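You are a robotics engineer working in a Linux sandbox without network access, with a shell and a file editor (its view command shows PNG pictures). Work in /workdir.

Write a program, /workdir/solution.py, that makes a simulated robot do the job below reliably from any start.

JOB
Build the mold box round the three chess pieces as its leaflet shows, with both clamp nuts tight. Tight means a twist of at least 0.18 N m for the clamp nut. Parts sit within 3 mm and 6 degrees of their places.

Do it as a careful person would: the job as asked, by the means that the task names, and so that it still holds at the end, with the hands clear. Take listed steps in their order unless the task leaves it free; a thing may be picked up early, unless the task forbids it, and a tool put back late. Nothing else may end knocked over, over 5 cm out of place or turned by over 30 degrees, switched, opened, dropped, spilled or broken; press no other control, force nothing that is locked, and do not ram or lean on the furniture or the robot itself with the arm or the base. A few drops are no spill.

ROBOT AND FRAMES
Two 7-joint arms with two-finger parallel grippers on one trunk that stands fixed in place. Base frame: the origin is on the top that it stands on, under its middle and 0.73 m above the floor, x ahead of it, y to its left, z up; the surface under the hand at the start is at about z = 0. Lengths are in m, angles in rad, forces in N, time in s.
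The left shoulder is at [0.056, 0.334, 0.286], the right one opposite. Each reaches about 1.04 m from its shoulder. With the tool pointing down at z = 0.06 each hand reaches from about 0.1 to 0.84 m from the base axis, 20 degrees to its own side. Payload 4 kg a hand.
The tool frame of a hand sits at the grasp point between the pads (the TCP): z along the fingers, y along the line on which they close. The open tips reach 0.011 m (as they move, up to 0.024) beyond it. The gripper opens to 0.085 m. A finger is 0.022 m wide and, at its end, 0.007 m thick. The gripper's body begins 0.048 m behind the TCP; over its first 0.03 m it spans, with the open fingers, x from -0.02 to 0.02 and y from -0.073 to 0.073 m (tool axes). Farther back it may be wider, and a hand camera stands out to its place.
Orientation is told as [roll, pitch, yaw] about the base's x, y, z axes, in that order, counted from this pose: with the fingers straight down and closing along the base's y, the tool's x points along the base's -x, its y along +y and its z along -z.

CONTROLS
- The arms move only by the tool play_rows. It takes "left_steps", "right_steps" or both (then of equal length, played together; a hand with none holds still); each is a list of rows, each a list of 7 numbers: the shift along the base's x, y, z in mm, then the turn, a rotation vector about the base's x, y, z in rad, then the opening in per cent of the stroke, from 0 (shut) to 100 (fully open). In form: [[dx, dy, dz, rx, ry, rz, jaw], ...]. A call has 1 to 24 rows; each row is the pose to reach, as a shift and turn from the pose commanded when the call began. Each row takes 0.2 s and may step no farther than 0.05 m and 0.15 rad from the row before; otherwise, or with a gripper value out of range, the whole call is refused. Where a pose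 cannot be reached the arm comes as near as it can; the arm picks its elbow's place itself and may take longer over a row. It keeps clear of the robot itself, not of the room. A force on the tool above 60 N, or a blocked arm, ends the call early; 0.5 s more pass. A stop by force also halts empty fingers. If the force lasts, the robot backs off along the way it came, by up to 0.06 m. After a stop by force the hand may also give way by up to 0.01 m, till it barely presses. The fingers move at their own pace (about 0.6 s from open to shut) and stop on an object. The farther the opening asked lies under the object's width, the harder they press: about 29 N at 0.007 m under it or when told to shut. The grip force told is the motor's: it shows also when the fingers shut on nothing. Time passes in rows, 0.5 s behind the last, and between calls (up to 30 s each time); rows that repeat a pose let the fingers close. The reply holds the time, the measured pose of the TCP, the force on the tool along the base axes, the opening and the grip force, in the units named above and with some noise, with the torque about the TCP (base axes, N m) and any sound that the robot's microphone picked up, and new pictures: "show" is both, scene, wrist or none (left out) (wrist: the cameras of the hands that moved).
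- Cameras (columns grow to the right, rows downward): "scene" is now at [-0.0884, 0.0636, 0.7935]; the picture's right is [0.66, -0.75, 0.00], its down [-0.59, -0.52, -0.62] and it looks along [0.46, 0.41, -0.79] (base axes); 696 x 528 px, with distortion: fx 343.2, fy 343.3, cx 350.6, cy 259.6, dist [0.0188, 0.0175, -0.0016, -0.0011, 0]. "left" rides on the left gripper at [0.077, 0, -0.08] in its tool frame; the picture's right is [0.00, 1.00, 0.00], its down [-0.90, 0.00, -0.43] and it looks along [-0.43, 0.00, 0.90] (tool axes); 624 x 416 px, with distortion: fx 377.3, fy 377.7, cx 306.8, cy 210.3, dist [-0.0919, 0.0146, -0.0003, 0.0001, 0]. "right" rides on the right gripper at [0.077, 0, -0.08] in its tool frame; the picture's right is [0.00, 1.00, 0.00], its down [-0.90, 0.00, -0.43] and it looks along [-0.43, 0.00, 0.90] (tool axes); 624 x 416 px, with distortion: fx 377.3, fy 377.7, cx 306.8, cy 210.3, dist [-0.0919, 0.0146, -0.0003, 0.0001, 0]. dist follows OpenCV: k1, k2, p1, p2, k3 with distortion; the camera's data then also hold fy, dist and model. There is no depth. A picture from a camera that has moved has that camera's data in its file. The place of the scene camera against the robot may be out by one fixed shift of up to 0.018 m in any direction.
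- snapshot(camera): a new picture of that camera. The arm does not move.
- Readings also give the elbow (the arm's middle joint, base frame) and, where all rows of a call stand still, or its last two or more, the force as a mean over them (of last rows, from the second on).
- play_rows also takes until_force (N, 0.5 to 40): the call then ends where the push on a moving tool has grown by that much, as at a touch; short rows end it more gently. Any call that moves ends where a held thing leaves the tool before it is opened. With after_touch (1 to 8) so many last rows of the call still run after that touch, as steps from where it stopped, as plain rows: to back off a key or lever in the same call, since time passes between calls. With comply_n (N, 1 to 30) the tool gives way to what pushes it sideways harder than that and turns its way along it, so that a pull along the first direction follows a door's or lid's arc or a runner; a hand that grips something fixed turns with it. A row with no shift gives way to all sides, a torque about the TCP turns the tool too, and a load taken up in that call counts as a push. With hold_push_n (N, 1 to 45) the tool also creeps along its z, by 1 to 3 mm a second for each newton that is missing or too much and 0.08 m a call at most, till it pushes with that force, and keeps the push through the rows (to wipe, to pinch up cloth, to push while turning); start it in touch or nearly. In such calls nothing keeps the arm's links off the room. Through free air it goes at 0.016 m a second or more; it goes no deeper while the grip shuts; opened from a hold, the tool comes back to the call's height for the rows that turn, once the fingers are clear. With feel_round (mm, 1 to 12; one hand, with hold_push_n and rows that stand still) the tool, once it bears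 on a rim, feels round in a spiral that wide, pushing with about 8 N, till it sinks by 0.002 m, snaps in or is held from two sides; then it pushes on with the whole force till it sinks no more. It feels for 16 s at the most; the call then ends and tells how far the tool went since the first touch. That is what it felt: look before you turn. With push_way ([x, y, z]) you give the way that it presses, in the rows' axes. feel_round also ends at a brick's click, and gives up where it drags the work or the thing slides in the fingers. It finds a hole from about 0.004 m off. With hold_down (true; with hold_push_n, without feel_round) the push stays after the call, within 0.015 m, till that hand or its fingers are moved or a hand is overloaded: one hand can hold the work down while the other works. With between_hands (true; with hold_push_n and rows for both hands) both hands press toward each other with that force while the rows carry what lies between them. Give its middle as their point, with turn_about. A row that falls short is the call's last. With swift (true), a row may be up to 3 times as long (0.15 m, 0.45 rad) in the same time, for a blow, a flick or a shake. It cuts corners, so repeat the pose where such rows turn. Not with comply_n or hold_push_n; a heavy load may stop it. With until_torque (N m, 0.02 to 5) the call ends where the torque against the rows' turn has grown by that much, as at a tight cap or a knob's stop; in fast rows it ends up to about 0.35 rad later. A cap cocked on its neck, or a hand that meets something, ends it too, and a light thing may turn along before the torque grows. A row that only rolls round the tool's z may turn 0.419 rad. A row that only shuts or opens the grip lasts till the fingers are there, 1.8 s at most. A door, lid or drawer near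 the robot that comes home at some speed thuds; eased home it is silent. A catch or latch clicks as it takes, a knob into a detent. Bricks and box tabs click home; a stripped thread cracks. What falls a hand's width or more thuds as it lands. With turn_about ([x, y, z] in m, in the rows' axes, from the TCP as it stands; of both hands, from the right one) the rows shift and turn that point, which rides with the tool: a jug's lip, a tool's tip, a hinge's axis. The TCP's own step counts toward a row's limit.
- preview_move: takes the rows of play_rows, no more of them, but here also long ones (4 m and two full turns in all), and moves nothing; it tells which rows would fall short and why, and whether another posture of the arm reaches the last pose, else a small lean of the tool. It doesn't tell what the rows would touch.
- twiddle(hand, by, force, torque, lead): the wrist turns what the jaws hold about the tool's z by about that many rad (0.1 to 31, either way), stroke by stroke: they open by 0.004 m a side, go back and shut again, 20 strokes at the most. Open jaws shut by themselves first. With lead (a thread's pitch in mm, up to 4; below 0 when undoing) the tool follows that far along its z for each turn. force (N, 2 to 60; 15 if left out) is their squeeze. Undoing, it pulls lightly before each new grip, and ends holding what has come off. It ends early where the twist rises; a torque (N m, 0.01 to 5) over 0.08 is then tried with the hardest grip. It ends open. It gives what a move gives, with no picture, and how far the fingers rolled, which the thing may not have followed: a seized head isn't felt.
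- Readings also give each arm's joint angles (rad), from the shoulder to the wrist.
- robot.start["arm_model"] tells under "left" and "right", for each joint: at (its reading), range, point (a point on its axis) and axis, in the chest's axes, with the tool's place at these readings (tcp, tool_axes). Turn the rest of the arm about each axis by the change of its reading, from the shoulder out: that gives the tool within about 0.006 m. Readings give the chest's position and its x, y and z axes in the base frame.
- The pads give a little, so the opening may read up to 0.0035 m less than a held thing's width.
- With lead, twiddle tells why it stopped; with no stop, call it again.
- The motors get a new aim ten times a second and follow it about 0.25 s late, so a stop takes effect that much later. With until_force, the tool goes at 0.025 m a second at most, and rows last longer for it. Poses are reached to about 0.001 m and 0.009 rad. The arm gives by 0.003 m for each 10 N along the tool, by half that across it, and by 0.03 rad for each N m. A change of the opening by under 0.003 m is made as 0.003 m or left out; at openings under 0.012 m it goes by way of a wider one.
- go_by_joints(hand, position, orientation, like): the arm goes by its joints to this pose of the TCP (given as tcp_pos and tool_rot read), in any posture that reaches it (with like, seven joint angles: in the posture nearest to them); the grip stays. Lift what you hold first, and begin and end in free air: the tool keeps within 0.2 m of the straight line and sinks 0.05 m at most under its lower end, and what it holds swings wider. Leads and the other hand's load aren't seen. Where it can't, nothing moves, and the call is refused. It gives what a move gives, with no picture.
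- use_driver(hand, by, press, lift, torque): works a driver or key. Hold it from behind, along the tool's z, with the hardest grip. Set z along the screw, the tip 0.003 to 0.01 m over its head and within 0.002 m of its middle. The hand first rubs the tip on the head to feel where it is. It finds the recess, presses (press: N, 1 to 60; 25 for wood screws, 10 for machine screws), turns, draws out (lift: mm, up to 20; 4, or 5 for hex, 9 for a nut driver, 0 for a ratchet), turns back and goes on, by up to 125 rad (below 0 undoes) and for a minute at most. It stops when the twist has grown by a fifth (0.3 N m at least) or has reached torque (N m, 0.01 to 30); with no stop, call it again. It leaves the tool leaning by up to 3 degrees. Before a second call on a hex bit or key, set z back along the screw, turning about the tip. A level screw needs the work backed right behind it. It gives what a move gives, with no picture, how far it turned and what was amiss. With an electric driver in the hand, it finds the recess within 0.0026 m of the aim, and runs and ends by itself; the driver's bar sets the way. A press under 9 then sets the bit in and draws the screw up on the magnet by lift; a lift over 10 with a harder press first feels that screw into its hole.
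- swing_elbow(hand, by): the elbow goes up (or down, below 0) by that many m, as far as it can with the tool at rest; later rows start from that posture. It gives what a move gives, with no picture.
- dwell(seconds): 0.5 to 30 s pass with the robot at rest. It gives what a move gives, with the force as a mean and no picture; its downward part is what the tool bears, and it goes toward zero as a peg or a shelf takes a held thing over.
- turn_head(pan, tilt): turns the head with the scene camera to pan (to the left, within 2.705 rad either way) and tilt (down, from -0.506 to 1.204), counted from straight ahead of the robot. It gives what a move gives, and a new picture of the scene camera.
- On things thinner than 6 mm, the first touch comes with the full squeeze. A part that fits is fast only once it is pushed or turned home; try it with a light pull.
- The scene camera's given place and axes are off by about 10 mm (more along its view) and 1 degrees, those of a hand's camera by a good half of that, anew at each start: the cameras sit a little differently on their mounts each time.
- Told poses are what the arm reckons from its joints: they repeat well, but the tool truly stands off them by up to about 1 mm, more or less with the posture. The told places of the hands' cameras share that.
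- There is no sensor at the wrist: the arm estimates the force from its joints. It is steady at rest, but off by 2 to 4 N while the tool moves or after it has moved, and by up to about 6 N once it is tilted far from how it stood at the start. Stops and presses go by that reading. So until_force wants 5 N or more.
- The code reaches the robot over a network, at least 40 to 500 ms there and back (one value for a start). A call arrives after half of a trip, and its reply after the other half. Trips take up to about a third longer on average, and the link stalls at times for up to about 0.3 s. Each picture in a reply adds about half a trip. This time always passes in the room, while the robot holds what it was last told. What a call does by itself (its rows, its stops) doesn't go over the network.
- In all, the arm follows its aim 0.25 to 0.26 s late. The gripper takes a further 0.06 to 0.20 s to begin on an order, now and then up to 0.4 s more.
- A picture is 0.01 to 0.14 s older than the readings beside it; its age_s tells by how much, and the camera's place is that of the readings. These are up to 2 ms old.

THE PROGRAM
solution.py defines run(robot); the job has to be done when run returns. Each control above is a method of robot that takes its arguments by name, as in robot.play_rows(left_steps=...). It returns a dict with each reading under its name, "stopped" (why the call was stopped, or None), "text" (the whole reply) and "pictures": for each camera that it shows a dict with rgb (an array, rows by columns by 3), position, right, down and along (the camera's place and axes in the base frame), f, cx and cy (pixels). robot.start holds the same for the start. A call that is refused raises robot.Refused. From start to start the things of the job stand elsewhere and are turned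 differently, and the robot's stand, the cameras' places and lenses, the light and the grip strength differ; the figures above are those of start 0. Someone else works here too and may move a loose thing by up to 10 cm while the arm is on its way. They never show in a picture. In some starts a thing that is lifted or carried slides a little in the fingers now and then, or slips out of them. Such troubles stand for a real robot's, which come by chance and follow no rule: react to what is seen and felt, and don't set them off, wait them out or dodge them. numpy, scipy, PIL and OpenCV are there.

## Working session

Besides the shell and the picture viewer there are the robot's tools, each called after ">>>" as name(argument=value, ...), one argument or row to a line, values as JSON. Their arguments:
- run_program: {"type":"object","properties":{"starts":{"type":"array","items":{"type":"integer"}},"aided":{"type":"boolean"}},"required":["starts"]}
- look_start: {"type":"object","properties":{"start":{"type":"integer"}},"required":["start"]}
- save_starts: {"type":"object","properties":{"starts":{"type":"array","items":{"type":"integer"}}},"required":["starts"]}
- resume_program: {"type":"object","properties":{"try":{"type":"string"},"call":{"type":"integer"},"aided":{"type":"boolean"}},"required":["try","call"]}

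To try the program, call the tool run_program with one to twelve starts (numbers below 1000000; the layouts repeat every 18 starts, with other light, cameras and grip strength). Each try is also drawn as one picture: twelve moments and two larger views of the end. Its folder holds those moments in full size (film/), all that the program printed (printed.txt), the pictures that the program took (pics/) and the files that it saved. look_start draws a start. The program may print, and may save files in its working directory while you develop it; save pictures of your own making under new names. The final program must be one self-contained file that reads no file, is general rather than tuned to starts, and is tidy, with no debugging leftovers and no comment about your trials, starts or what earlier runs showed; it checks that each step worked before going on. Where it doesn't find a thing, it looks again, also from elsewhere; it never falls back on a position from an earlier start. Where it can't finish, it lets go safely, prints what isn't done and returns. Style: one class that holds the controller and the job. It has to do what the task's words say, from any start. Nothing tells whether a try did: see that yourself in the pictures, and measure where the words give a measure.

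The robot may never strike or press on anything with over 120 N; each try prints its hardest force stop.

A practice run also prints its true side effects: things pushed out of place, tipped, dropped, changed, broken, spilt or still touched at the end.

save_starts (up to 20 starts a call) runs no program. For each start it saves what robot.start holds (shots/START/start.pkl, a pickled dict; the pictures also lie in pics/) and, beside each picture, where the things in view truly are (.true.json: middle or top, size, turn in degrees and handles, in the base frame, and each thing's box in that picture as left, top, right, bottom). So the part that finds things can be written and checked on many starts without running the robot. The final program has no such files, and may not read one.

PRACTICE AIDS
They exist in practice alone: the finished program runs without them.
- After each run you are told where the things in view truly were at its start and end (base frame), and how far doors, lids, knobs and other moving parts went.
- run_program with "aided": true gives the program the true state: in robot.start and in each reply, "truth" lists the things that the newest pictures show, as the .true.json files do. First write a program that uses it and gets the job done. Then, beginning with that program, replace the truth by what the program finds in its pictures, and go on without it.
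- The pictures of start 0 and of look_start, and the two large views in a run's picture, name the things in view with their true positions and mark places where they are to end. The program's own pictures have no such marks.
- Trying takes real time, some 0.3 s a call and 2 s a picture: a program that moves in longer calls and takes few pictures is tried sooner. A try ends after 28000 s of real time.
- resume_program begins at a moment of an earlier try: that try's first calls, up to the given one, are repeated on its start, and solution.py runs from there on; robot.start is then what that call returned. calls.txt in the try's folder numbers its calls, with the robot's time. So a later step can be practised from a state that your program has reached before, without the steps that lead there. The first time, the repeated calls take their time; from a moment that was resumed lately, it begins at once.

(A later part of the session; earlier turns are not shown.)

```bash
cd /workdir && cat src/30_arm.py && sed -n 284,296p src/50_class.py
```

```text
# ----------------------------------------------------------------------------
# Gripper and arm
# ----------------------------------------------------------------------------

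HANDS = ("left", "right")
STROKE = 0.085
CAMERA_AT = np.array([0.077, 0.0, -0.08])
CAMERA_LOOKS = np.array([-0.43, 0.0, 0.903])


def tip_reach(opening):
    """How far the finger tips stand beyond the TCP."""
    return np.sqrt(0.0575 ** 2 - (opening / 2 - 0.0057) ** 2) - 0.033


def gripper_boxes(opening):
    """The gripper as boxes (middle, half size) in the tool frame; the fingers come first."""
    inner, tip = opening * 500, tip_reach(opening) * 1000
    finger = [(11, inner, inner + 7.5, tip - 38, tip), (8, inner + 7, inner + 14, tip - 40, tip - 9),
              (14, inner, inner + 32, tip - 58, tip - 38)]
    spans = [(-x, x, side * a, side * b, low, high) for x, a, b, low, high in finger for side in (-1, 1)]
    spans += [(-20, 20, -max(66, inner + 32), max(66, inner + 32), -95, min(tip - 58, -40)),
              (-45, 45, -45, 45, -330, -80), (-62, -38, -18, 18, -112, -68),
              (40, 104, -20, 20, -115, -70), (40, 95, -48, 48, -162, -132)]
    spans = np.array(spans).reshape(-1, 3, 2) / 1000
    return spans.mean(2), np.abs(np.diff(spans)[..., 0]) / 2


def finger_mesh(opening):
    middles, halves = (1000 * array[:6] for array in gripper_boxes(opening))
    return joined(*(block(h[0] + 1, h[1] + 0.5, m[2] - h[2], m[2] + h[2] + 1, m[0], m[1], colour=BLACK)
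                    for m, h in zip(middles, halves)))


def box_gap(pose, boxes, cloud, within=0.04):
    """The least distance, up to `within`, between points and boxes that ride on a pose."""
    middles, halves = boxes
    points = carry(inverse(pose), cloud)
    near = (points > (middles - halves).min(0) - within) & (points < (middles + halves).max(0) + within)
    beyond = np.abs(points[near.all(1)][:, None] - middles) - halves
    gaps = np.linalg.norm(np.maximum(beyond, 0), axis=2) + np.minimum(beyond.max(2), 0)
    return gaps.min(initial=within)


def lowest(pose, boxes):
    middles, halves = boxes
    return (carry(pose, middles)[:, 2] - halves @ np.abs(pose[2, :3])).min()


def tool_rotation(yaw, pitch=0.0, roll=0.0):
    return Rotation.from_euler("xyz", (roll, pitch, yaw)).as_matrix() @ TOOL_DOWN


def tool_angles(pose):
    """Roll, pitch and yaw as the robot tells them."""
    return Rotation.from_matrix(pose[:3, :3] @ TOOL_DOWN).as_euler("xyz")


def arm_of(model, chest):
    points = carry(chest, model["point"])
    axes = np.array(model["axis"]) @ chest[:3, :3].T
    tool = chest @ pose_of(model["tcp"], Rotation.from_matrix(np.array(model["tool_axes"]).T).as_matrix())
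    return SimpleNamespace(at=np.array(model["at"]), limits=np.array(model["range"]), points=points,
                           axes=axes / np.linalg.norm(axes, axis=1)[:, None], tool=tool, shoulder=points[1])


def chain(arm, joints):
    """A point on each joint's axis, these axes, and the tool's pose."""
    rotation, shift, points, axes = np.eye(3), np.zeros(3), [], []
    for point, axis, angle in zip(arm.points, arm.axes, joints - arm.at):
        points.append(rotation @ point + shift)
        axes.append(rotation @ axis)
        rotation = rotation @ turn(axis * angle)
        shift = points[-1] - rotation @ point
    return np.array(points), np.array(axes), pose_of(shift, rotation) @ arm.tool


def follow(arm, joints, pose, rounds, mobility=np.ones(7)):
    """The joints that reach a pose by the least motion, or None."""
    for _ in range(rounds):
        points, axes, tool = chain(arm, joints)
        error = np.r_[pose[:3, 3] - tool[:3, 3], cv2.Rodrigues(pose[:3, :3] @ tool[:3, :3].T)[0][:, 0]]
        if np.abs(error).max() < 0.001:
            return joints
        jacobian = np.c_[np.cross(axes, tool[:3, 3] - points), axes].T * mobility
        step = jacobian.T @ np.linalg.solve(jacobian @ jacobian.T + 1e-4 * np.eye(6), error)
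        joints = joints + step * min(1, 0.6 / np.abs(step).max())
    return None


def slack(arm, joints):
    """How far the joints are from their ends; a nearly straight elbow counts as an end."""
    if joints is None:
        return -1.0
    return min((joints - arm.limits[:, 0]).min(), (arm.limits[:, 1] - joints).min(), (joints[3] - 0.2) / 2)


def upright_posture(arm, pose):
    """The joints for a pose with the elbow up, or None."""
    wrist = pose[:3, 3] - pose[:3, 2] * np.linalg.norm(arm.points[5] - arm.tool[:3, 3]) - arm.shoulder
    if not 0.235 < np.linalg.norm(wrist) < 0.735:
        return None
    bearing, way = np.arctan2(wrist[1], wrist[0]), np.sign(arm.axes[0, 2])
    seed = [way * bearing, 0.6, 0, 1.6, 0, 0.95, np.pi - way * (bearing - tool_angles(pose)[2])]
    joints = follow(arm, np.array(seed), pose, 25, np.array([1, 1, 0, 1, 1, 1, 1]))
    return None if joints is None else (joints + np.pi) % (2 * np.pi) - np.pi


def route(start, goal, height, extra_turn, pivot=None):
    """Poses up to a height, across (straight, or round a pivot) and down to the goal."""
    first, last = tool_angles(start), tool_angles(goal)
    last[2] = first[2] + (last[2] - first[2] + np.pi) % (2 * np.pi) - np.pi + extra_turn
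    a, b = (np.r_[pose[:2, 3], max(height, pose[2, 3])] for pose in (start, goal))
    path = line(start, pose_of(a, start[:3, :3]))
    count = int(max(np.linalg.norm(b - a) / 0.012, np.abs(last - first).max() / 0.06)) + 1
    for t in np.arange(1, count + 1) / count:
        at = a + t * (b - a)
        if pivot is not None:
            u, v = (complex(*(end[:2] - pivot[:2])) for end in (a, b))
            spot = np.exp(np.log(u) + t * (np.log(v) - np.log(u)))
            at[:2] = pivot[:2] + [spot.real, spot.imag]
        path.append(pose_of(at, tool_rotation(*(first + t * (last - first))[::-1])))
    return path + line(path[-1], goal)[1:]


def between(a, b, t):
    rotation = turn(t * turn_vector(b[:3, :3] @ a[:3, :3].T)) @ a[:3, :3]
    return pose_of(a[:3, 3] + t * (b[:3, 3] - a[:3, 3]), rotation)


def step_between(a, b):
    """The shift and the turn from one pose to another, in base axes."""
    return np.r_[b[:3, 3] - a[:3, 3], turn_vector(b[:3, :3] @ a[:3, :3].T)]


def line(start, goal):
    step = step_between(start, goal)
    count = int(max(np.linalg.norm(step[:3]) / 0.012, np.linalg.norm(step[3:]) / 0.06)) + 1
    return [between(start, goal, t) for t in np.arange(count + 1) / count]


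def paced(path, stride, eased):
    """One pose per row along a path, at most `stride` m and 0.125 rad apart."""
    steps = np.array([step_between(a, b) for a, b in zip(path, path[1:])])
    cost = np.maximum(np.linalg.norm(steps[:, :3], axis=1) / stride, np.linalg.norm(steps[:, 3:], axis=1) / 0.125)
    marks = np.r_[0, np.cumsum(cost + 1e-6)]
    speeds = np.ones(int(np.ceil(marks[-1])))
    if eased:
        speeds = np.r_[0.4, speeds, 0.4]
    places = np.interp(np.cumsum(speeds) / speeds.sum() * marks[-1], marks, np.arange(len(path)))
    lows = np.minimum(places.astype(int), len(path) - 2)
    return [between(path[k], path[k + 1], at - k) for k, at in zip(lows, places)]


def rod(a, b, radius):
    """Points on a rod with round ends."""
    k = np.arange(100) + 0.5
    ring = np.sqrt(1 - (1 - k / 50) ** 2)
    ball = radius * np.c_[ring * np.cos(2.4 * k), ring * np.sin(2.4 * k), 1 - k / 50]
    return (np.linspace(a, b, int(np.linalg.norm(np.subtract(a, b)) / 0.03) + 2)[:, None] + ball).reshape(-1, 3)


def trunk_cloud(arms):
    """Points on the trunk, the mast and the arms' columns."""
    return np.vstack([rod((0, 0, 0), (0, 0, 0.3), 0.055), rod((-0.05, 0, 0.3), (-0.05, 0, 0.8), 0.04)]
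                     + [rod(arm.points[0] * [1, 1, 0], arm.shoulder, 0.064) for arm in arms])


def trunk_bodies(arms):
    """The parts of the robot that stand on the table and can hide things."""
    feet = [(0, 0, 100)] + [(*1000 * arm.points[0, :2], 350) for arm in arms]
    return [(solid(turned([(0, 50), (top, 50)], x, y, 12), colour=WHITE), np.eye(4)) for x, y, top in feet]


def aimed_tool(target, distance, yaw, slant):
    """The tool's pose when its camera has the target a little above the middle of its picture."""
    sight = np.array([-0.3, 0.0, 0.954])
    rotation = tool_rotation(yaw, 0.305 - slant)
    return pose_of(target - rotation @ (distance * sight + CAMERA_AT), rotation)


@cache
def grasps_of(name, cramped):
    """All ways to hold a kind: the tool's poses in its frame, the widths held, how poor each is, and the boxes."""
    kind, found = KINDS[name], {}
    holds = [hold for hold in kind.holds if cramped or not hold.makeshift]
    for hold, roll, flip in product(holds, np.radians(np.arange(0, 360, 10)), (0, np.pi)):
        rotation, boxes = hold.across @ tool_rotation(0, roll) @ turn((0, 0, flip)), gripper_boxes(hold.width)
        for depth, side in hold.bites:
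            pose = pose_of(hold.point - rotation @ (side, 0, tip_reach(hold.width) - depth), rotation)
            if box_gap(pose, boxes, kind.cloud) > -0.0012 and lowest(pose, boxes) > kind.floor:
                poor = hold.poor + (0.75 - 80 * depth if side else 0)
                for spun in kind.spins @ pose:
                    found[(spun.round(4) + 0.0).tobytes()] = (spun, hold.width, poor, *boxes)
    poses, widths, poor, middles, halves = map(np.array, zip(*found.values()))
    return SimpleNamespace(poses=poses, widths=widths, poor=poor, middles=middles, halves=halves,
                           room=kind.room / 2 if cramped else kind.room)


def leans_of(grasps, pose, floor, most_lean, most_cant):
    """For a part at a pose: how far the tool leans in each grasp, and infinite where it would be too low or too flat.

    The cant is the slope of the line on which the fingers close.
    """
    rows = pose[2] @ grasps.poses
    lows = (grasps.middles @ rows[:, :3, None] - grasps.halves @ np.abs(rows[:, :3, None]))[..., 0] + rows[:, 3:]
    lean, cant = np.arccos(np.clip(-rows[:, 2], -1, 1)), np.abs(rows[:, 1])
    fine = (lean < most_lean) & (cant < most_cant) & (lows[:, :4].min(1) > floor + 0.0004) & (lows[:, 4:].min(1) > 0.006)
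    return np.where(fine, lean + 2 * cant, np.inf)
        """Some earlier pictures of a point, and so many more from other sides."""
        views = list(earlier)
        for _ in range(count):
            view = self.look_at(target, distance, unlike=views, aslant=aslant)
            views += [view] if view else []
        return views

    def fit_holder(self, holder, view, pose, doubt, reaches=(8, 4, 2.5)):
        """Fits the rack by its walls, or the base with its posts and frame; under a held frame, with all its parts."""
        things = self.riders(holder) or [holder]
        if holder is self.base:
            things = [holder] + [part for part in self.riders(holder)
                                 if self.holds("frame") or part.kind in ("post", "frame")]
```

```bash
cd /workdir && cat src/40_vision.py
```

```text
# ----------------------------------------------------------------------------
# Vision. A body is a pair (mesh, pose); a view is a picture without distortion.
# ----------------------------------------------------------------------------

# The mix of red, green and blue that falls off at the rim of each colour.
EDGE_KEYS = {BLUE: (-1, 0, 1), WHITE: (1, 0, 0), PURPLE: (0.8, -1, 0.2), GREEN: (-0.5, 1, -0.5),
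             IVORY: (1, 0, -1), YELLOW: (1, 0, -1), ORANGE: (1, -0.5, -0.5), WOOD: (1, 0, -1),
             PAPER: (0.2, 0.2, 0.2), SHINY: (0, 0, 0)}
# Least hue, greatest hue and least saturation.
HUES = {BLUE: (205, 240, 0.3), PURPLE: (246, 290, 0.22), GREEN: (105, 160, 0.2), IVORY: (32, 58, 0.12),
        YELLOW: (32, 58, 0.16), ORANGE: (15, 44, 0.62), WOOD: (18, 45, 0.2)}
WOOD_HUE = 39.5         # up to this hue, what lies on wood can't be told from it
# BLENDS[a, b]: a thing of colour a can't be made out next to one of colour b; the last column is the table.
BLENDS = np.eye(PAPER + 1, PAPER + 2, dtype=bool)
BLENDS[:, [STEEL, BLACK, PAPER]] = True
BLENDS[np.ix_([IVORY, YELLOW, WOOD], [IVORY, YELLOW, ORANGE, WOOD])] = BLENDS[ORANGE, YELLOW] = True


def colour_cast(rgb):
    """The commonest near-grey of a picture, as a share of its green."""
    pixels = cv2.blur(rgb.astype("f4"), (5, 5))[::4, ::4].reshape(-1, 3)
    pixels = pixels[(pixels.min(1) > 35) & (pixels.max(1) < 240)]
    casts, cast = np.log(pixels / pixels[:, 1:2]), np.zeros(3)
    for radius in (0.22, 0.12, 0.07, 0.05, 0.04):
        near = casts[np.linalg.norm(casts - cast, axis=1) < radius]
        if len(near) > 50:
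            cast = np.median(near, axis=0)
    return np.exp(cast)


def view_of(picture, cast):
    height, width = picture["rgb"].shape[:2]
    f, border = picture["f"], np.array([28, 18])
    lens = np.array([[f, 0, picture["cx"]], [0, picture.get("fy", f), picture["cy"]], [0, 0, 1]])
    centre = lens[:2, 2] + border
    u, v = cv2.initUndistortRectifyMap(
        lens, np.array(picture.get("dist", np.zeros(5)), float), None,
        np.array([[f, 0, centre[0]], [0, f, centre[1]], [0, 0, 1]]),
        (width + 2 * border[0], height + 2 * border[1]), cv2.CV_32FC1)
    rgb = cv2.remap((picture["rgb"] / cast).astype("f4"), u, v, cv2.INTER_CUBIC, borderMode=cv2.BORDER_REPLICATE)
    axes = np.array([picture["right"], picture["down"], picture["along"]]).T
    told = pose_of(picture["position"], Rotation.from_matrix(axes).as_matrix())
    hsv = cv2.cvtColor(cv2.GaussianBlur(np.maximum(rgb, 0), (0, 0), 0.9) / 255, cv2.COLOR_RGB2HSV)
    return SimpleNamespace(rgb=rgb, hsv=hsv, f=f, centre=centre, told=told, pose=told, fingers=[],
                           glare=(rgb * cast).max(2) > 246, valid=(u > 1) & (u < width - 2) & (v > 1) & (v < height - 2))


def grown(mask, pixels):
    return cv2.dilate(mask.astype("u1"), np.ones((2 * pixels + 1,) * 2)) > 0


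def paper_mask(view):
    """Where a picture is bright and has print on it."""
    grey = view.rgb.mean(2)
    blank = cv2.morphologyEx(grey, cv2.MORPH_CLOSE, np.ones((7, 7)))
    bright = blank > 1.35 * np.percentile(grey[view.valid], 30)
    printed = grown(bright & (grey < 0.7 * blank), 14) & bright & (view.hsv[..., 1] < 0.3)
    return ~grown(~grown(printed, 8), 8) & view.valid


def colour_mask(view, colour):
    if colour == PAPER:
        return paper_mask(view)
    low, high, vivid = HUES[colour]
    hue, saturation, value = np.moveaxis(view.hsv, 2, 0)
    return (hue > low) & (hue < high) & (saturation > vivid) & (saturation * value > 0.035) & view.valid


def flatten(view, points):
    """Pixels of points in the camera's frame."""
    return points[..., :2] / np.maximum(points[..., 2:], 1e-3) * view.f + view.centre


def project(view, points):
    return flatten(view, carry(inverse(view.pose), points))


def on_level(view, pixel, z):
    ray = view.pose[:3, :3] @ np.r_[(np.asarray(pixel) - view.centre) / view.f, 1]
    return view.pose[:3, 3] + ray * (z - view.pose[2, 3]) / min(ray[2], -0.05)


def sample(image, pixels):
    grid = pixels.astype("f4")
    return cv2.remap(image.astype("f4", copy=False), grid[..., 0], grid[..., 1], cv2.INTER_LINEAR)


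def front_faces(view, bodies):
    """The triangles that face the camera, in its frame, and their colours."""
    corners = np.concatenate([carry(inverse(view.pose) @ pose, mesh.points)[mesh.faces] for mesh, pose in bodies])
    front = np.linalg.det(corners) < -1e-14
    return corners[front], np.concatenate([mesh.colours for mesh, _ in bodies])[front]


def first_hit(view, corners, pixels):
    """For each pixel the nearest triangle (or -1) and its depth."""
    flat = flatten(view, corners)
    near = np.flatnonzero(((flat.max(1) >= pixels.min(0)) & (flat.min(1) <= pixels.max(0))).all(1)
                          | (corners[..., 2].min(1) < 0.001))
    if not len(near):
        return np.full(len(pixels), -1), np.full(len(pixels), np.inf)
    rays = np.c_[(pixels - view.centre) / view.f, np.ones(len(pixels))].astype("f4")
    maps = np.linalg.inv(corners[near]).astype("f4")
    a, b, c = (rays @ maps[:, :, k].T for k in range(3))
    nearness = (a + b + c) * ((a >= 0) & (b >= 0) & (c >= 0))
    best = nearness.max(1)
    return np.where(best > 0, near[nearness.argmax(1)], -1), 1 / np.maximum(best, 1e-6)


def silhouette(view, bodies):
    mask = np.zeros(view.valid.shape, "u1")
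    if bodies:
        corners = front_faces(view, bodies)[0]
        corners = corners[corners[..., 2].min(1) > 0.01]
        for triangle in np.round(flatten(view, corners) * 8).astype("i4"):
            cv2.fillConvexPoly(mask, triangle, 1, shift=3)
    return mask > 0


def plain_mask(view, colour, bodies):
    """Where a picture has a colour, but for what may be the wood among the bodies."""
    wood = [body for body in bodies if body[0].colours[0] == WOOD and BLENDS[colour, WOOD]]
    woody = grown(silhouette(view, wood), 3) & ((view.hsv[..., 0] < WOOD_HUE) | view.glare) if wood else False
    return colour_mask(view, colour) > woody


def outline(view, mesh, pose, others, count=260):
    """Points on a body's rim that are in sight, with the outward normal in the picture."""
    points = carry(inverse(view.pose) @ pose, mesh.points)
    front = np.linalg.det(points[mesh.faces]) < 0
    a, b, face, other = mesh.edges.T
    rim = (front[face] != front[other]) & (np.minimum(points[a, 2], points[b, 2]) > 0.03)
    rim &= np.isin(mesh.colours[face], list(EDGE_KEYS))
    a, b, colour = np.where(front[face], a, b)[rim], np.where(front[face], b, a)[rim], mesh.colours[face[rim]]
    run = flatten(view, points[b]) - flatten(view, points[a])
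    length = np.hypot(*run.T) + 1e-9
    spacing = np.clip(length.sum() / (3 * count), 1.5, 5.0)
    along = np.arange(spacing / 2, length.sum(), spacing)
    k = np.searchsorted(np.cumsum(length), along)
    t = 1 + (along - np.cumsum(length)[k]) / length[k]
    t = (t * points[a[k], 2] / (t * points[a[k], 2] + (1 - t) * points[b[k], 2]))[:, None]
    spots = points[a[k]] * (1 - t) + points[b[k]] * t
    pixels = flatten(view, spots)
    inside = ((pixels > 5) & (pixels < np.array(view.valid.shape[::-1]) - 6)).all(1)
    k, spots, pixels = k[inside], spots[inside], pixels[inside]
    normals, seen = np.c_[-run[k, 1], run[k, 0]] / length[k, None], np.ones(len(k), bool)
    if len(k):
        corners, colours = front_faces(view, [(mesh, pose)] + others + view.fingers)
        colours = np.r_[colours, -1]
        seen = first_hit(view, corners, pixels + 0.05 * normals)[1] > spots[:, 2] - 0.001
        for offset in (-2, -1, 1, 3):
            beside = pixels + offset * normals
            there = colours[first_hit(view, corners, beside)[0]]
            seen &= there == colour[k] if offset < 0 else ~BLENDS[colour[k], there]
            seen &= view.valid[beside[:, 1].astype(int), beside[:, 0].astype(int)]
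    return SimpleNamespace(points=carry(inverse(pose) @ view.pose, spots[seen]), pixels=pixels[seen],
                           normals=normals[seen], colours=colour[k][seen])


def find_edges(view, rim, reach):
    """How far along its normal each rim point has an edge in the picture, and how clear that is."""
    steps = np.arange(-reach - 1.5, reach + 1.51, 0.5)
    lines = rim.pixels[:, None] + steps[:, None] * rim.normals[:, None]
    sideways = (rim.normals[:, ::-1] * [1, -1])[:, None]
    profiles = np.mean([sample(view.rgb, lines + side * sideways) for side in (-1.2, 0, 1.2)], axis=0)
    profiles = (profiles[:, 1:] + profiles[:, :-1]) / 2
    key = np.einsum("nsc,nc->ns", profiles, np.array([EDGE_KEYS[colour] for colour in rim.colours]))
    light = np.where(rim.colours[:, None] == PAPER, 1, profiles.sum(2) + 1)
    # This is nought where only the shading changes.
    drop = (key[:, :-3] * light[:, 3:] - key[:, 3:] * light[:, :-3]) / light.mean(1, keepdims=True)
    change = np.linalg.norm(profiles[:, :-3] - profiles[:, 3:], axis=2) / 2
    drop = np.where(rim.colours[:, None] == SHINY, change, drop)
    before, here, after, offsets = drop[:, :-2], drop[:, 1:-1], drop[:, 2:], steps[3:-3]
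    peaks = np.where((here >= before) & (here > after), here, 0)
    best = np.arange(len(key)), (peaks * np.exp(-0.5 * (offsets / reach) ** 2)).argmax(1)
    bend = np.minimum(before[best] - 2 * here[best] + after[best], -1e-6)
    offset = offsets[best[1]] + np.clip(0.25 * (before[best] - after[best]) / bend, -0.25, 0.25)
    return offset, np.clip((peaks[best] - 3) / 8, 0, 1)


def fit(views, mesh, pose, doubt, others=(), reaches=(8, 4, 2.5), axes=None):
    """Moves a body till its rim lies on the edges in the pictures.

    doubt: how far it may be from `pose` (three shifts and three turns, about the pose `axes`).
    The result's support is the share of the rim that the pictures bear out; its firmness is
    that share among the edges that hold the body in the level direction where it is least.
    """
    axes = pose_of(pose[:3, 3]) if axes is None else axes
    local, state = inverse(axes) @ pose, np.zeros(7)
    scale = np.r_[doubt, 0.25]
    result = nothing = SimpleNamespace(pose=pose, support=0.0, firmness=0.0, count=0, miss=np.inf)
    for reach in reaches:
        rows, offsets, weights = [], [], []
        for view in views:
            rim = outline(view, mesh, result.pose, list(others))
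            if len(rim.pixels):
                offset, weight = find_edges(view, rim, reach)
                seen = carry(inverse(view.pose) @ result.pose, rim.points)
                pull = np.c_[rim.normals, -(rim.normals * seen[:, :2]).sum(1) / seen[:, 2]] * view.f / seen[:, 2:]
                pull = pull @ (view.pose[:3, :3].T @ axes[:3, :3])
                lever = carry(inverse(axes) @ result.pose, rim.points) - state[:3]
                rows.append(np.c_[pull, np.cross(lever, pull), rim.colours != WHITE])
                offsets.append(offset - state[6] * (rim.colours != WHITE))
                weights.append(weight)
        if sum(map(len, rows)) < 12:
            return nothing
        rows, offsets, weights = np.vstack(rows) * scale, np.concatenate(offsets), np.concatenate(weights)
        trust, step = min(1.0, 60 / len(rows)) / 0.3 ** 2, np.zeros(7)
        for width in np.geomspace(reach, max(0.5, reach / 5), 5):
            robust = trust * weights / (1 + ((offsets - rows @ step) / width) ** 2) ** 2
            step = np.linalg.solve((rows.T * robust) @ rows + np.eye(7), (rows.T * robust) @ offsets - state / scale)
        state = state + step * scale
        misses = np.abs(offsets - rows @ step)
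        borne, level = (misses < 1.0) & (weights > 0.2), rows[:, :2] / scale[:2]
        shares = np.linalg.solve(level.T @ level + np.eye(2), level[borne].T @ level[borne])
        result = SimpleNamespace(pose=axes @ nudge(state[:6]) @ local, count=len(rows), support=borne.mean(),
                                 firmness=np.linalg.eigvals(shares).real.min(),
                                 miss=np.mean(np.where(weights > 0.2, np.minimum(misses, 2), 2)))
    return result


def doubt_of(level, height, tilt, yaw):
    """Doubts in mm and degrees as the six numbers that `fit` takes."""
    return np.r_[np.array([level, level, height]) / 1000, np.radians([tilt, tilt, yaw])]


def agreement(view, mesh, pose, others=()):
    """How well a body's colour fills just its shape in a picture, and the share of it that is in sight."""
    points = carry(inverse(view.pose) @ pose, mesh.points)
    if points[:, 2].max() < 0.05:
        return 0.0, 0.0
    size = np.array(view.valid.shape[::-1])
    flat = np.clip(flatten(view, points), -size, 2 * size)
    step = max(np.sqrt(np.ptp(flat, axis=0).prod() / 900), 1)
    grid = np.dstack(np.meshgrid(*(np.arange(low - 3 * step, high + 3 * step, step)
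                                   for low, high in zip(flat.min(0), flat.max(0)))))
    pixels, own = grid.reshape(-1, 2), front_faces(view, [(mesh, pose)])[0]
    shape = first_hit(view, own, pixels)[0] >= 0
    corners, colours = front_faces(view, [(mesh, pose)] + list(others) + view.fingers)
    hit = first_hit(view, corners, pixels)[0]
    colour, there = mesh.colours[0], np.r_[colours, -1][hit]
    valid = sample(view.valid, grid).ravel() > 0.9
    mine = (hit >= 0) & (hit < len(own)) & (there == colour) & valid
    round_it = grown(shape.reshape(grid.shape[:2]), 3).ravel() & ~mine & ~BLENDS[colour, there] & valid
    coloured = sample(plain_mask(view, colour, others), grid).ravel() > 0.5
    return ((coloured & mine).sum() / max((mine | coloured & round_it).sum(), 1),
            mine.sum() / max(shape.sum(), 1))


def search(views, kind, others=(), near=None):
    """The level pose, near a point if given, at which a kind's pattern agrees best with the pictures, and how well."""
    pattern, fields, layers = kind.pattern, [], []
    for view in views:
        known = view.valid & ~silhouette(view, list(others) + view.fingers)
        fields.append(np.dstack([(2.0 * colour_mask(view, kind.colour) - 1) * known, known]).astype("f4"))
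    xs, ys = np.arange(-0.3, 0.95, pattern.cell), np.arange(-1.1, 1.1, pattern.cell)
    for z in np.unique(pattern.points[:, 2]):
        ground = np.dstack(np.meshgrid(xs, ys, z))
        total = sum(sample(field, project(view, ground)) for view, field in zip(views, fields))
        layers.append((total[..., 0] / np.maximum(total[..., 1], 1), pattern.points[:, 2] == z))
    half = int(np.linalg.norm(pattern.points[:, :2], axis=1).max() / pattern.cell) + 1
    far = near is not None and np.hypot(xs - near[0], ys[:, None] - near[1]) > KIT_RADIUS
    best = (None, -np.inf)
    for yaw in np.radians(np.arange(0, 180 if len(layers) == 1 else 360, 4)):
        u, v = np.round(pattern.points @ turn((0, 0, yaw))[:2].T / pattern.cell).astype(int).T + half
        scores = -1.0 * far
        for layer, rows in layers:
            kernel = np.zeros((2 * half + 1,) * 2, "f4")
            np.add.at(kernel, (v[rows], u[rows]), pattern.weights[rows])
            scores = scores + cv2.filter2D(layer, -1, kernel, borderType=cv2.BORDER_CONSTANT)
        row, column = np.unravel_index(scores.argmax(), scores.shape)
        if scores[row, column] > best[1]:
            best = (flat_pose(xs[column], ys[row], 0, yaw), scores[row, column])
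    return best


def stray_mask(view, colour, bodies):
    """Where a picture has a colour that the bodies don't account for."""
    alike = [body for body in bodies if BLENDS[colour, body[0].colours[0]] and body[0].colours[0] != WOOD]
    return plain_mask(view, colour, bodies) & ~grown(silhouette(view, alike + view.fingers), 3)


def blobs(view, colour, bodies):
    """The middles of patches of a colour, of a part's size, that the bodies don't account for."""
    mask = grown(~grown(~stray_mask(view, colour, bodies), 1), 1)
    stats, middles = cv2.connectedComponentsWithStats(mask.astype("u1"))[2:]
    found = []
    for area, middle in zip(stats[1:, cv2.CC_STAT_AREA], middles[1:]):
        distance = np.linalg.norm(on_level(view, middle, 0.02) - view.pose[:3, 3])
        if distance < 0.6 and 0.012 < np.sqrt(area) * distance / view.f < (0.07 if colour in SMALL_PARTS else 0.16):
            found.append(middle)
    return found


def turned_by_grooves(view, pose):
    """A post's pose, turned so that its grooves lie where the picture has them, and how plain that is."""
    patch = np.array([(x, y, 69) for x in (6.2, 7.2, 8.2) for y in (-1.5, 0, 1.5)]) / 1000
    turns = [pose @ flat_pose(0, 0, 0, k * np.pi / 2) for k in range(4)]
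    top = np.median(sample(view.rgb, project(view, carry(pose, patch - [0.0072, 0, 0]))[None])[0], axis=0)
    unlike = np.array([np.linalg.norm(sample(view.rgb, project(view, carry(way, patch))[None])[0] - top, axis=1).mean()
                       for way in turns]) / (np.linalg.norm(top) + 1)
    pairs = np.log(unlike + 0.03) + np.log(np.roll(unlike, -1) + 0.03)
    return turns[pairs.argmax()], pairs.max() - np.sort(pairs)[-2]


def has_bore(view, pose):
    """Whether the top of a nut at this pose is darker in its middle."""
    bore, ring = (np.median(sample(view.rgb, project(view, carry(pose, np.c_[circle(radius), np.full(32, 14)] / 1000))[None])
                            .sum(2)) for radius in (1.8, 8))
    return bore < 0.7 * ring


def recognise(view, pixel, names, z, others):
    """The upright small part that best explains the patch round a pixel, as (kind, pose), or None."""
    options = []
    for name in names:
        kind = KINDS[name]
        spot = on_level(view, pixel, z + kind.cloud[:, 2].mean())
        for yaw in (0, 0.52, 1.05) if name == "post" else (0,):
            doubt = doubt_of(8, 0.2, 0.05, 15 if name == "post" else 0.01)
            result = fit([view], kind.mesh, flat_pose(*spot[:2], z, yaw), doubt, others, (10, 5, 2.5, 2.5))
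            if name == "nut":
                result = fit([view], kind.face, result.pose, doubt, others, (4, 3, 2.5))
            score, seen = agreement(view, kind.mesh, result.pose, others)
            if score < 0.65:
                continue
            if name != "nut":
                plain = seen > 0.6 and result.support > 0.4
                options.append((score - 0.15 * min(result.miss, 2), (name, result.pose) if plain else None))
            elif seen > 0.6 and result.support > 0.65 and has_bore(view, result.pose):
                return name, result.pose
    return max(options, key=lambda option: option[0], default=(0, None))[1]


def adopt(part, view, kind, pose):
    """Takes over what a picture shows of a part. It is sure once a close look bears out an earlier one."""
    distance = np.linalg.norm(pose[:3, 3] - view.pose[:3, 3])
    part.sure = distance < 0.3 and apart(part.pose, pose) < 0.006
    if kind == "post":
        pose, plain = turned_by_grooves(view, pose)
        part.sure &= plain > 0.4
    part.kind, part.pose, part.seen_from = kind, pose, min(distance, part.seen_from)


def fit_into_patches(views, kind, spots, others):
    """A few unlike poses that put a part within its colour in all the pictures, sought at random from some spots."""
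    random = np.random.default_rng(len(others))
    fields = [cv2.distanceTransform((~stray_mask(view, kind.colour, others)).astype("u1"), cv2.DIST_L2, 3).clip(0, 60)
              for view in views]
    points = np.vstack([random.choice(kind.cloud, 90), random.choice(kind.mesh.points, 30)]) - kind.middle

    def cost(middles, rotations):
        placed = middles[:, None] + points @ rotations.as_matrix().transpose(0, 2, 1)
        outside = sum(np.log(sample(field - 60, project(view, placed)) / 3 + 21) for view, field in zip(views, fields))
        strayed = np.maximum(np.linalg.norm(middles - spots, axis=1) - 0.015 - kind.half.max() / 2, 0)
        return (outside + 1000 * np.maximum(-placed[..., 2], 0)).mean(1) + 200 * strayed

    middles, rotations = spots + random.normal(0, 0.005, spots.shape), Rotation.random(len(spots), random)
    costs = cost(middles, rotations)
    for spread in np.geomspace(1, 0.03, 240):
        steps = random.normal(0, spread, (len(spots), 6)) * (random.random((len(spots), 6)) < 0.5)
        trial = middles + 0.02 * steps[:, :3], Rotation.from_rotvec(0.6 * steps[:, 3:]) * rotations
        new = cost(*trial)
        better = new < costs
        if better.any():
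            middles[better], rotations[better], costs[better] = trial[0][better], trial[1][better], new[better]
    poses = []
    for k in np.argsort(costs):
        pose = pose_of(middles[k], rotations[k].as_matrix()) @ pose_of(-kind.middle)
        if len(poses) < 3 and all(mismatch(kind, pose, other) > 0.005 for other in poses):
            poses.append(pose)
    return poses


def mismatch(kind, a, b):
    """How far a part's corners at one pose are from those at another, whichever way round it is counted."""
    corners = kind.middle + kind.half * np.array(list(product((-1, 1), repeat=3)))
    return min(np.linalg.norm(carry(a @ way, corners) - carry(b, corners), axis=1).mean() for way in kind.spins)


def flat_nut(views, middle, others):
    """The pose of a nut that lies flat near a point, or None. Its boss is up where the pictures show that rim."""
    result = fit(views, KINDS["nut"].face, pose_of(middle - NUT_BODY), doubt_of(5, 5, 0.1, 0.1), others, (14, 8, 4, 2.5))
    over = turned_over(result.pose, NUT_BODY, (1, 0, 0))
    boss = np.mean([fit([view], NUT_BOSS, over, doubt_of(0.8, 0.8, 0.3, 0.3), others, (3, 2.5)).support
                    for view in views]) > 0.45
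    bored = np.mean([has_bore(view, shifted(result.pose, 0.004 * boss * UP)) for view in views])
    return None if result.support < 0.55 or bored < 0.5 else over if boss else result.pose


def make_out(views, names, spots, others, guesses=()):
    """The part that best explains a patch seen from several sides, however it lies, as (kind, pose), or None."""
    others = [body for body in others if body[0].colours[0] != PAPER]
    options = []
    for name in names:
        kind = KINDS[name]
        poses = fit_into_patches(views, kind, spots, others)
        poses += [turned_over(poses[0], kind.middle, (0, 1, 0), angle) for angle in (np.pi / 2, np.pi)]
        poses += [levelled(poses[0] @ pose_of(kind.middle)) @ pose_of(-kind.middle), *guesses]
        for pose in poses:
            flat = flat_nut(views, carry(pose, kind.middle), others) if name == "nut" else None
            if flat is not None:
                return name, grounded(kind, flat)
            for doubt, reaches in ((doubt_of(4, 4, 8, 8), (8, 4)), (doubt_of(2, 2, 4, 4), (4, 2.5))):
                result = fit(views, kind.mesh, pose, doubt, others, reaches, pose_of(carry(pose, kind.middle)))
                pose = result.pose
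            filled = np.mean([agreement(view, kind.mesh, pose, others)[0] for view in views])
            if result.support > 0.4 and result.count > 60 and filled > 0.4 and height_of(kind, pose)[0] > -0.004:
                options.append((filled - result.miss, name, grounded(kind, pose)))
    return max(options, key=lambda option: option[0])[1:] if options else None


def in_sight(view, points, others):
    """Which of some points are in the picture and not hidden."""
    pixels, depths = project(view, points), carry(inverse(view.pose), points)[:, 2]
    clear = first_hit(view, front_faces(view, others + view.fingers)[0], pixels)[1] > depths - 0.002
    return clear & (sample(view.valid, pixels[None])[0] > 0.9)


def shows_nothing(view, spots, colour, others):
    """Whether a picture plainly has nothing of a colour near some spots."""
    near = grown(stray_mask(view, colour, others), 10)
    return in_sight(view, spots, others).mean() > 0.7 and not sample(near, project(view, spots)[None]).any()


def shows_wall(view, wall, others):
    """Whether a wall's top edge is where it should be, or None where it is hidden."""
    kind = KINDS[wall.kind]
    points = carry(wall.pose, np.linspace(-0.85, 0.85, 21)[:, None] * [kind.half[0], 0, 0] + 2 * kind.middle)
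    points = points[in_sight(view, points, others)]
    if len(points) < 9:
        return None
    depth = carry(inverse(view.pose), points)[:, 2].mean()
    orange = grown(colour_mask(view, ORANGE), int(np.ceil(0.0012 * view.f / depth)))
    return bool(sample(orange, project(view, points)[None]).mean() > 0.4)


def shows_part(view, part, others):
    """Whether a picture from close above bears out a loose part's pose, which is refined by it."""
    if "wall" in part.kind and not part.astray:
        return shows_wall(view, part, others) is not False
    result = fit([view], face_of(part), part.pose, doubt_of(1.2, 0.3, 0.1, 1), others, (6, 3, 2.5),
                 pose_of(middle_of(part)))
    if result.support > 0.6:
        part.pose = grounded(KINDS[part.kind], result.pose)
    return result.support > (0.3 if part.astray else 0.4) or result.count < 30


def fit_rack(views, pose, others):
    """The rack and the walls in it, or nothing. Of its four ways round, one has the walls on the orange."""
    walls = [thing_of(kind, flat_pose(0, y / 1000, RACK_FLOOR / 1000)) for kind, y in RACK_SLOTS]
    wood, orange, options = KINDS["rack"].mesh, mesh_on(np.eye(4), walls), []
    for k in range(4):
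        rack = pose @ flat_pose(0, 0, 0, k * np.pi / 2)
        for reaches in ((10, 5), (4, 2.5)):
            result = fit(views, wood, rack, doubt_of(8, 0.3, 0.1, 4), others + [(orange, rack)], reaches)
            rack = result.pose
        if result.support > 0.5:
            options.append((sum((silhouette(view, [(orange, rack)]) * view.valid
                                 * (3 * colour_mask(view, ORANGE) - 1)).sum() for view in views), rack))
    excess, rack = max(options, key=lambda option: option[0], default=(0, None))
    if excess <= 0:
        return []
    result = fit(views, orange, rack, doubt_of(3, 0.3, 0.1, 1), others + [(wood, rack)], (6, 4, 2.5))
    rack = levelled(result.pose if result.support > 0.5 else rack, 0)
    return [thing_of("rack", rack)] + [thing_of(wall.kind, rack @ wall.pose) for wall in walls]


def fit_frame(views, pose, others):
    kind = KINDS["frame"]
    result = fit(views, kind.mesh, shifted(pose, 0.012 * UP), doubt_of(8, 5, 6, 4), others, (12, 8, 4, 2.5))
    return [thing_of("frame", grounded(kind, result.pose))] if result.support > 0.5 else []


def solve_mounts(sightings, guess):
    """The base's pose and each camera's true pose on its told one, and the error that is left.

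    sightings: (hand, the camera's told pose, the base's pose as that camera saw it).
    """
    hands = sorted({hand for hand, _, _ in sightings})
    corners = np.c_[rectangle(0.1, 0.05), np.zeros(4)]

    def unpack(x):
        return (guess @ flat_pose(x[0], x[1], 0, x[2]),
                {hand: nudge(x[3 + 6 * k:9 + 6 * k]) for k, hand in enumerate(hands)})

    def errors(x):
        base, mounts = unpack(x)
        return np.array([carry(told @ mounts[hand] @ seen, corners) - carry(base, corners)
                         for hand, told, seen in sightings])

    def residuals(x):
        return np.r_[errors(x).ravel() / 0.001, x[3:] / np.tile([0.006, 0.006, 0.01, 0.01, 0.01, 0.01], len(hands))]

    x = least_squares(residuals, np.zeros(3 + 6 * len(hands)), x_scale=0.01).x
    return (*unpack(x), np.linalg.norm(errors(x), axis=2).mean(1).max())
```

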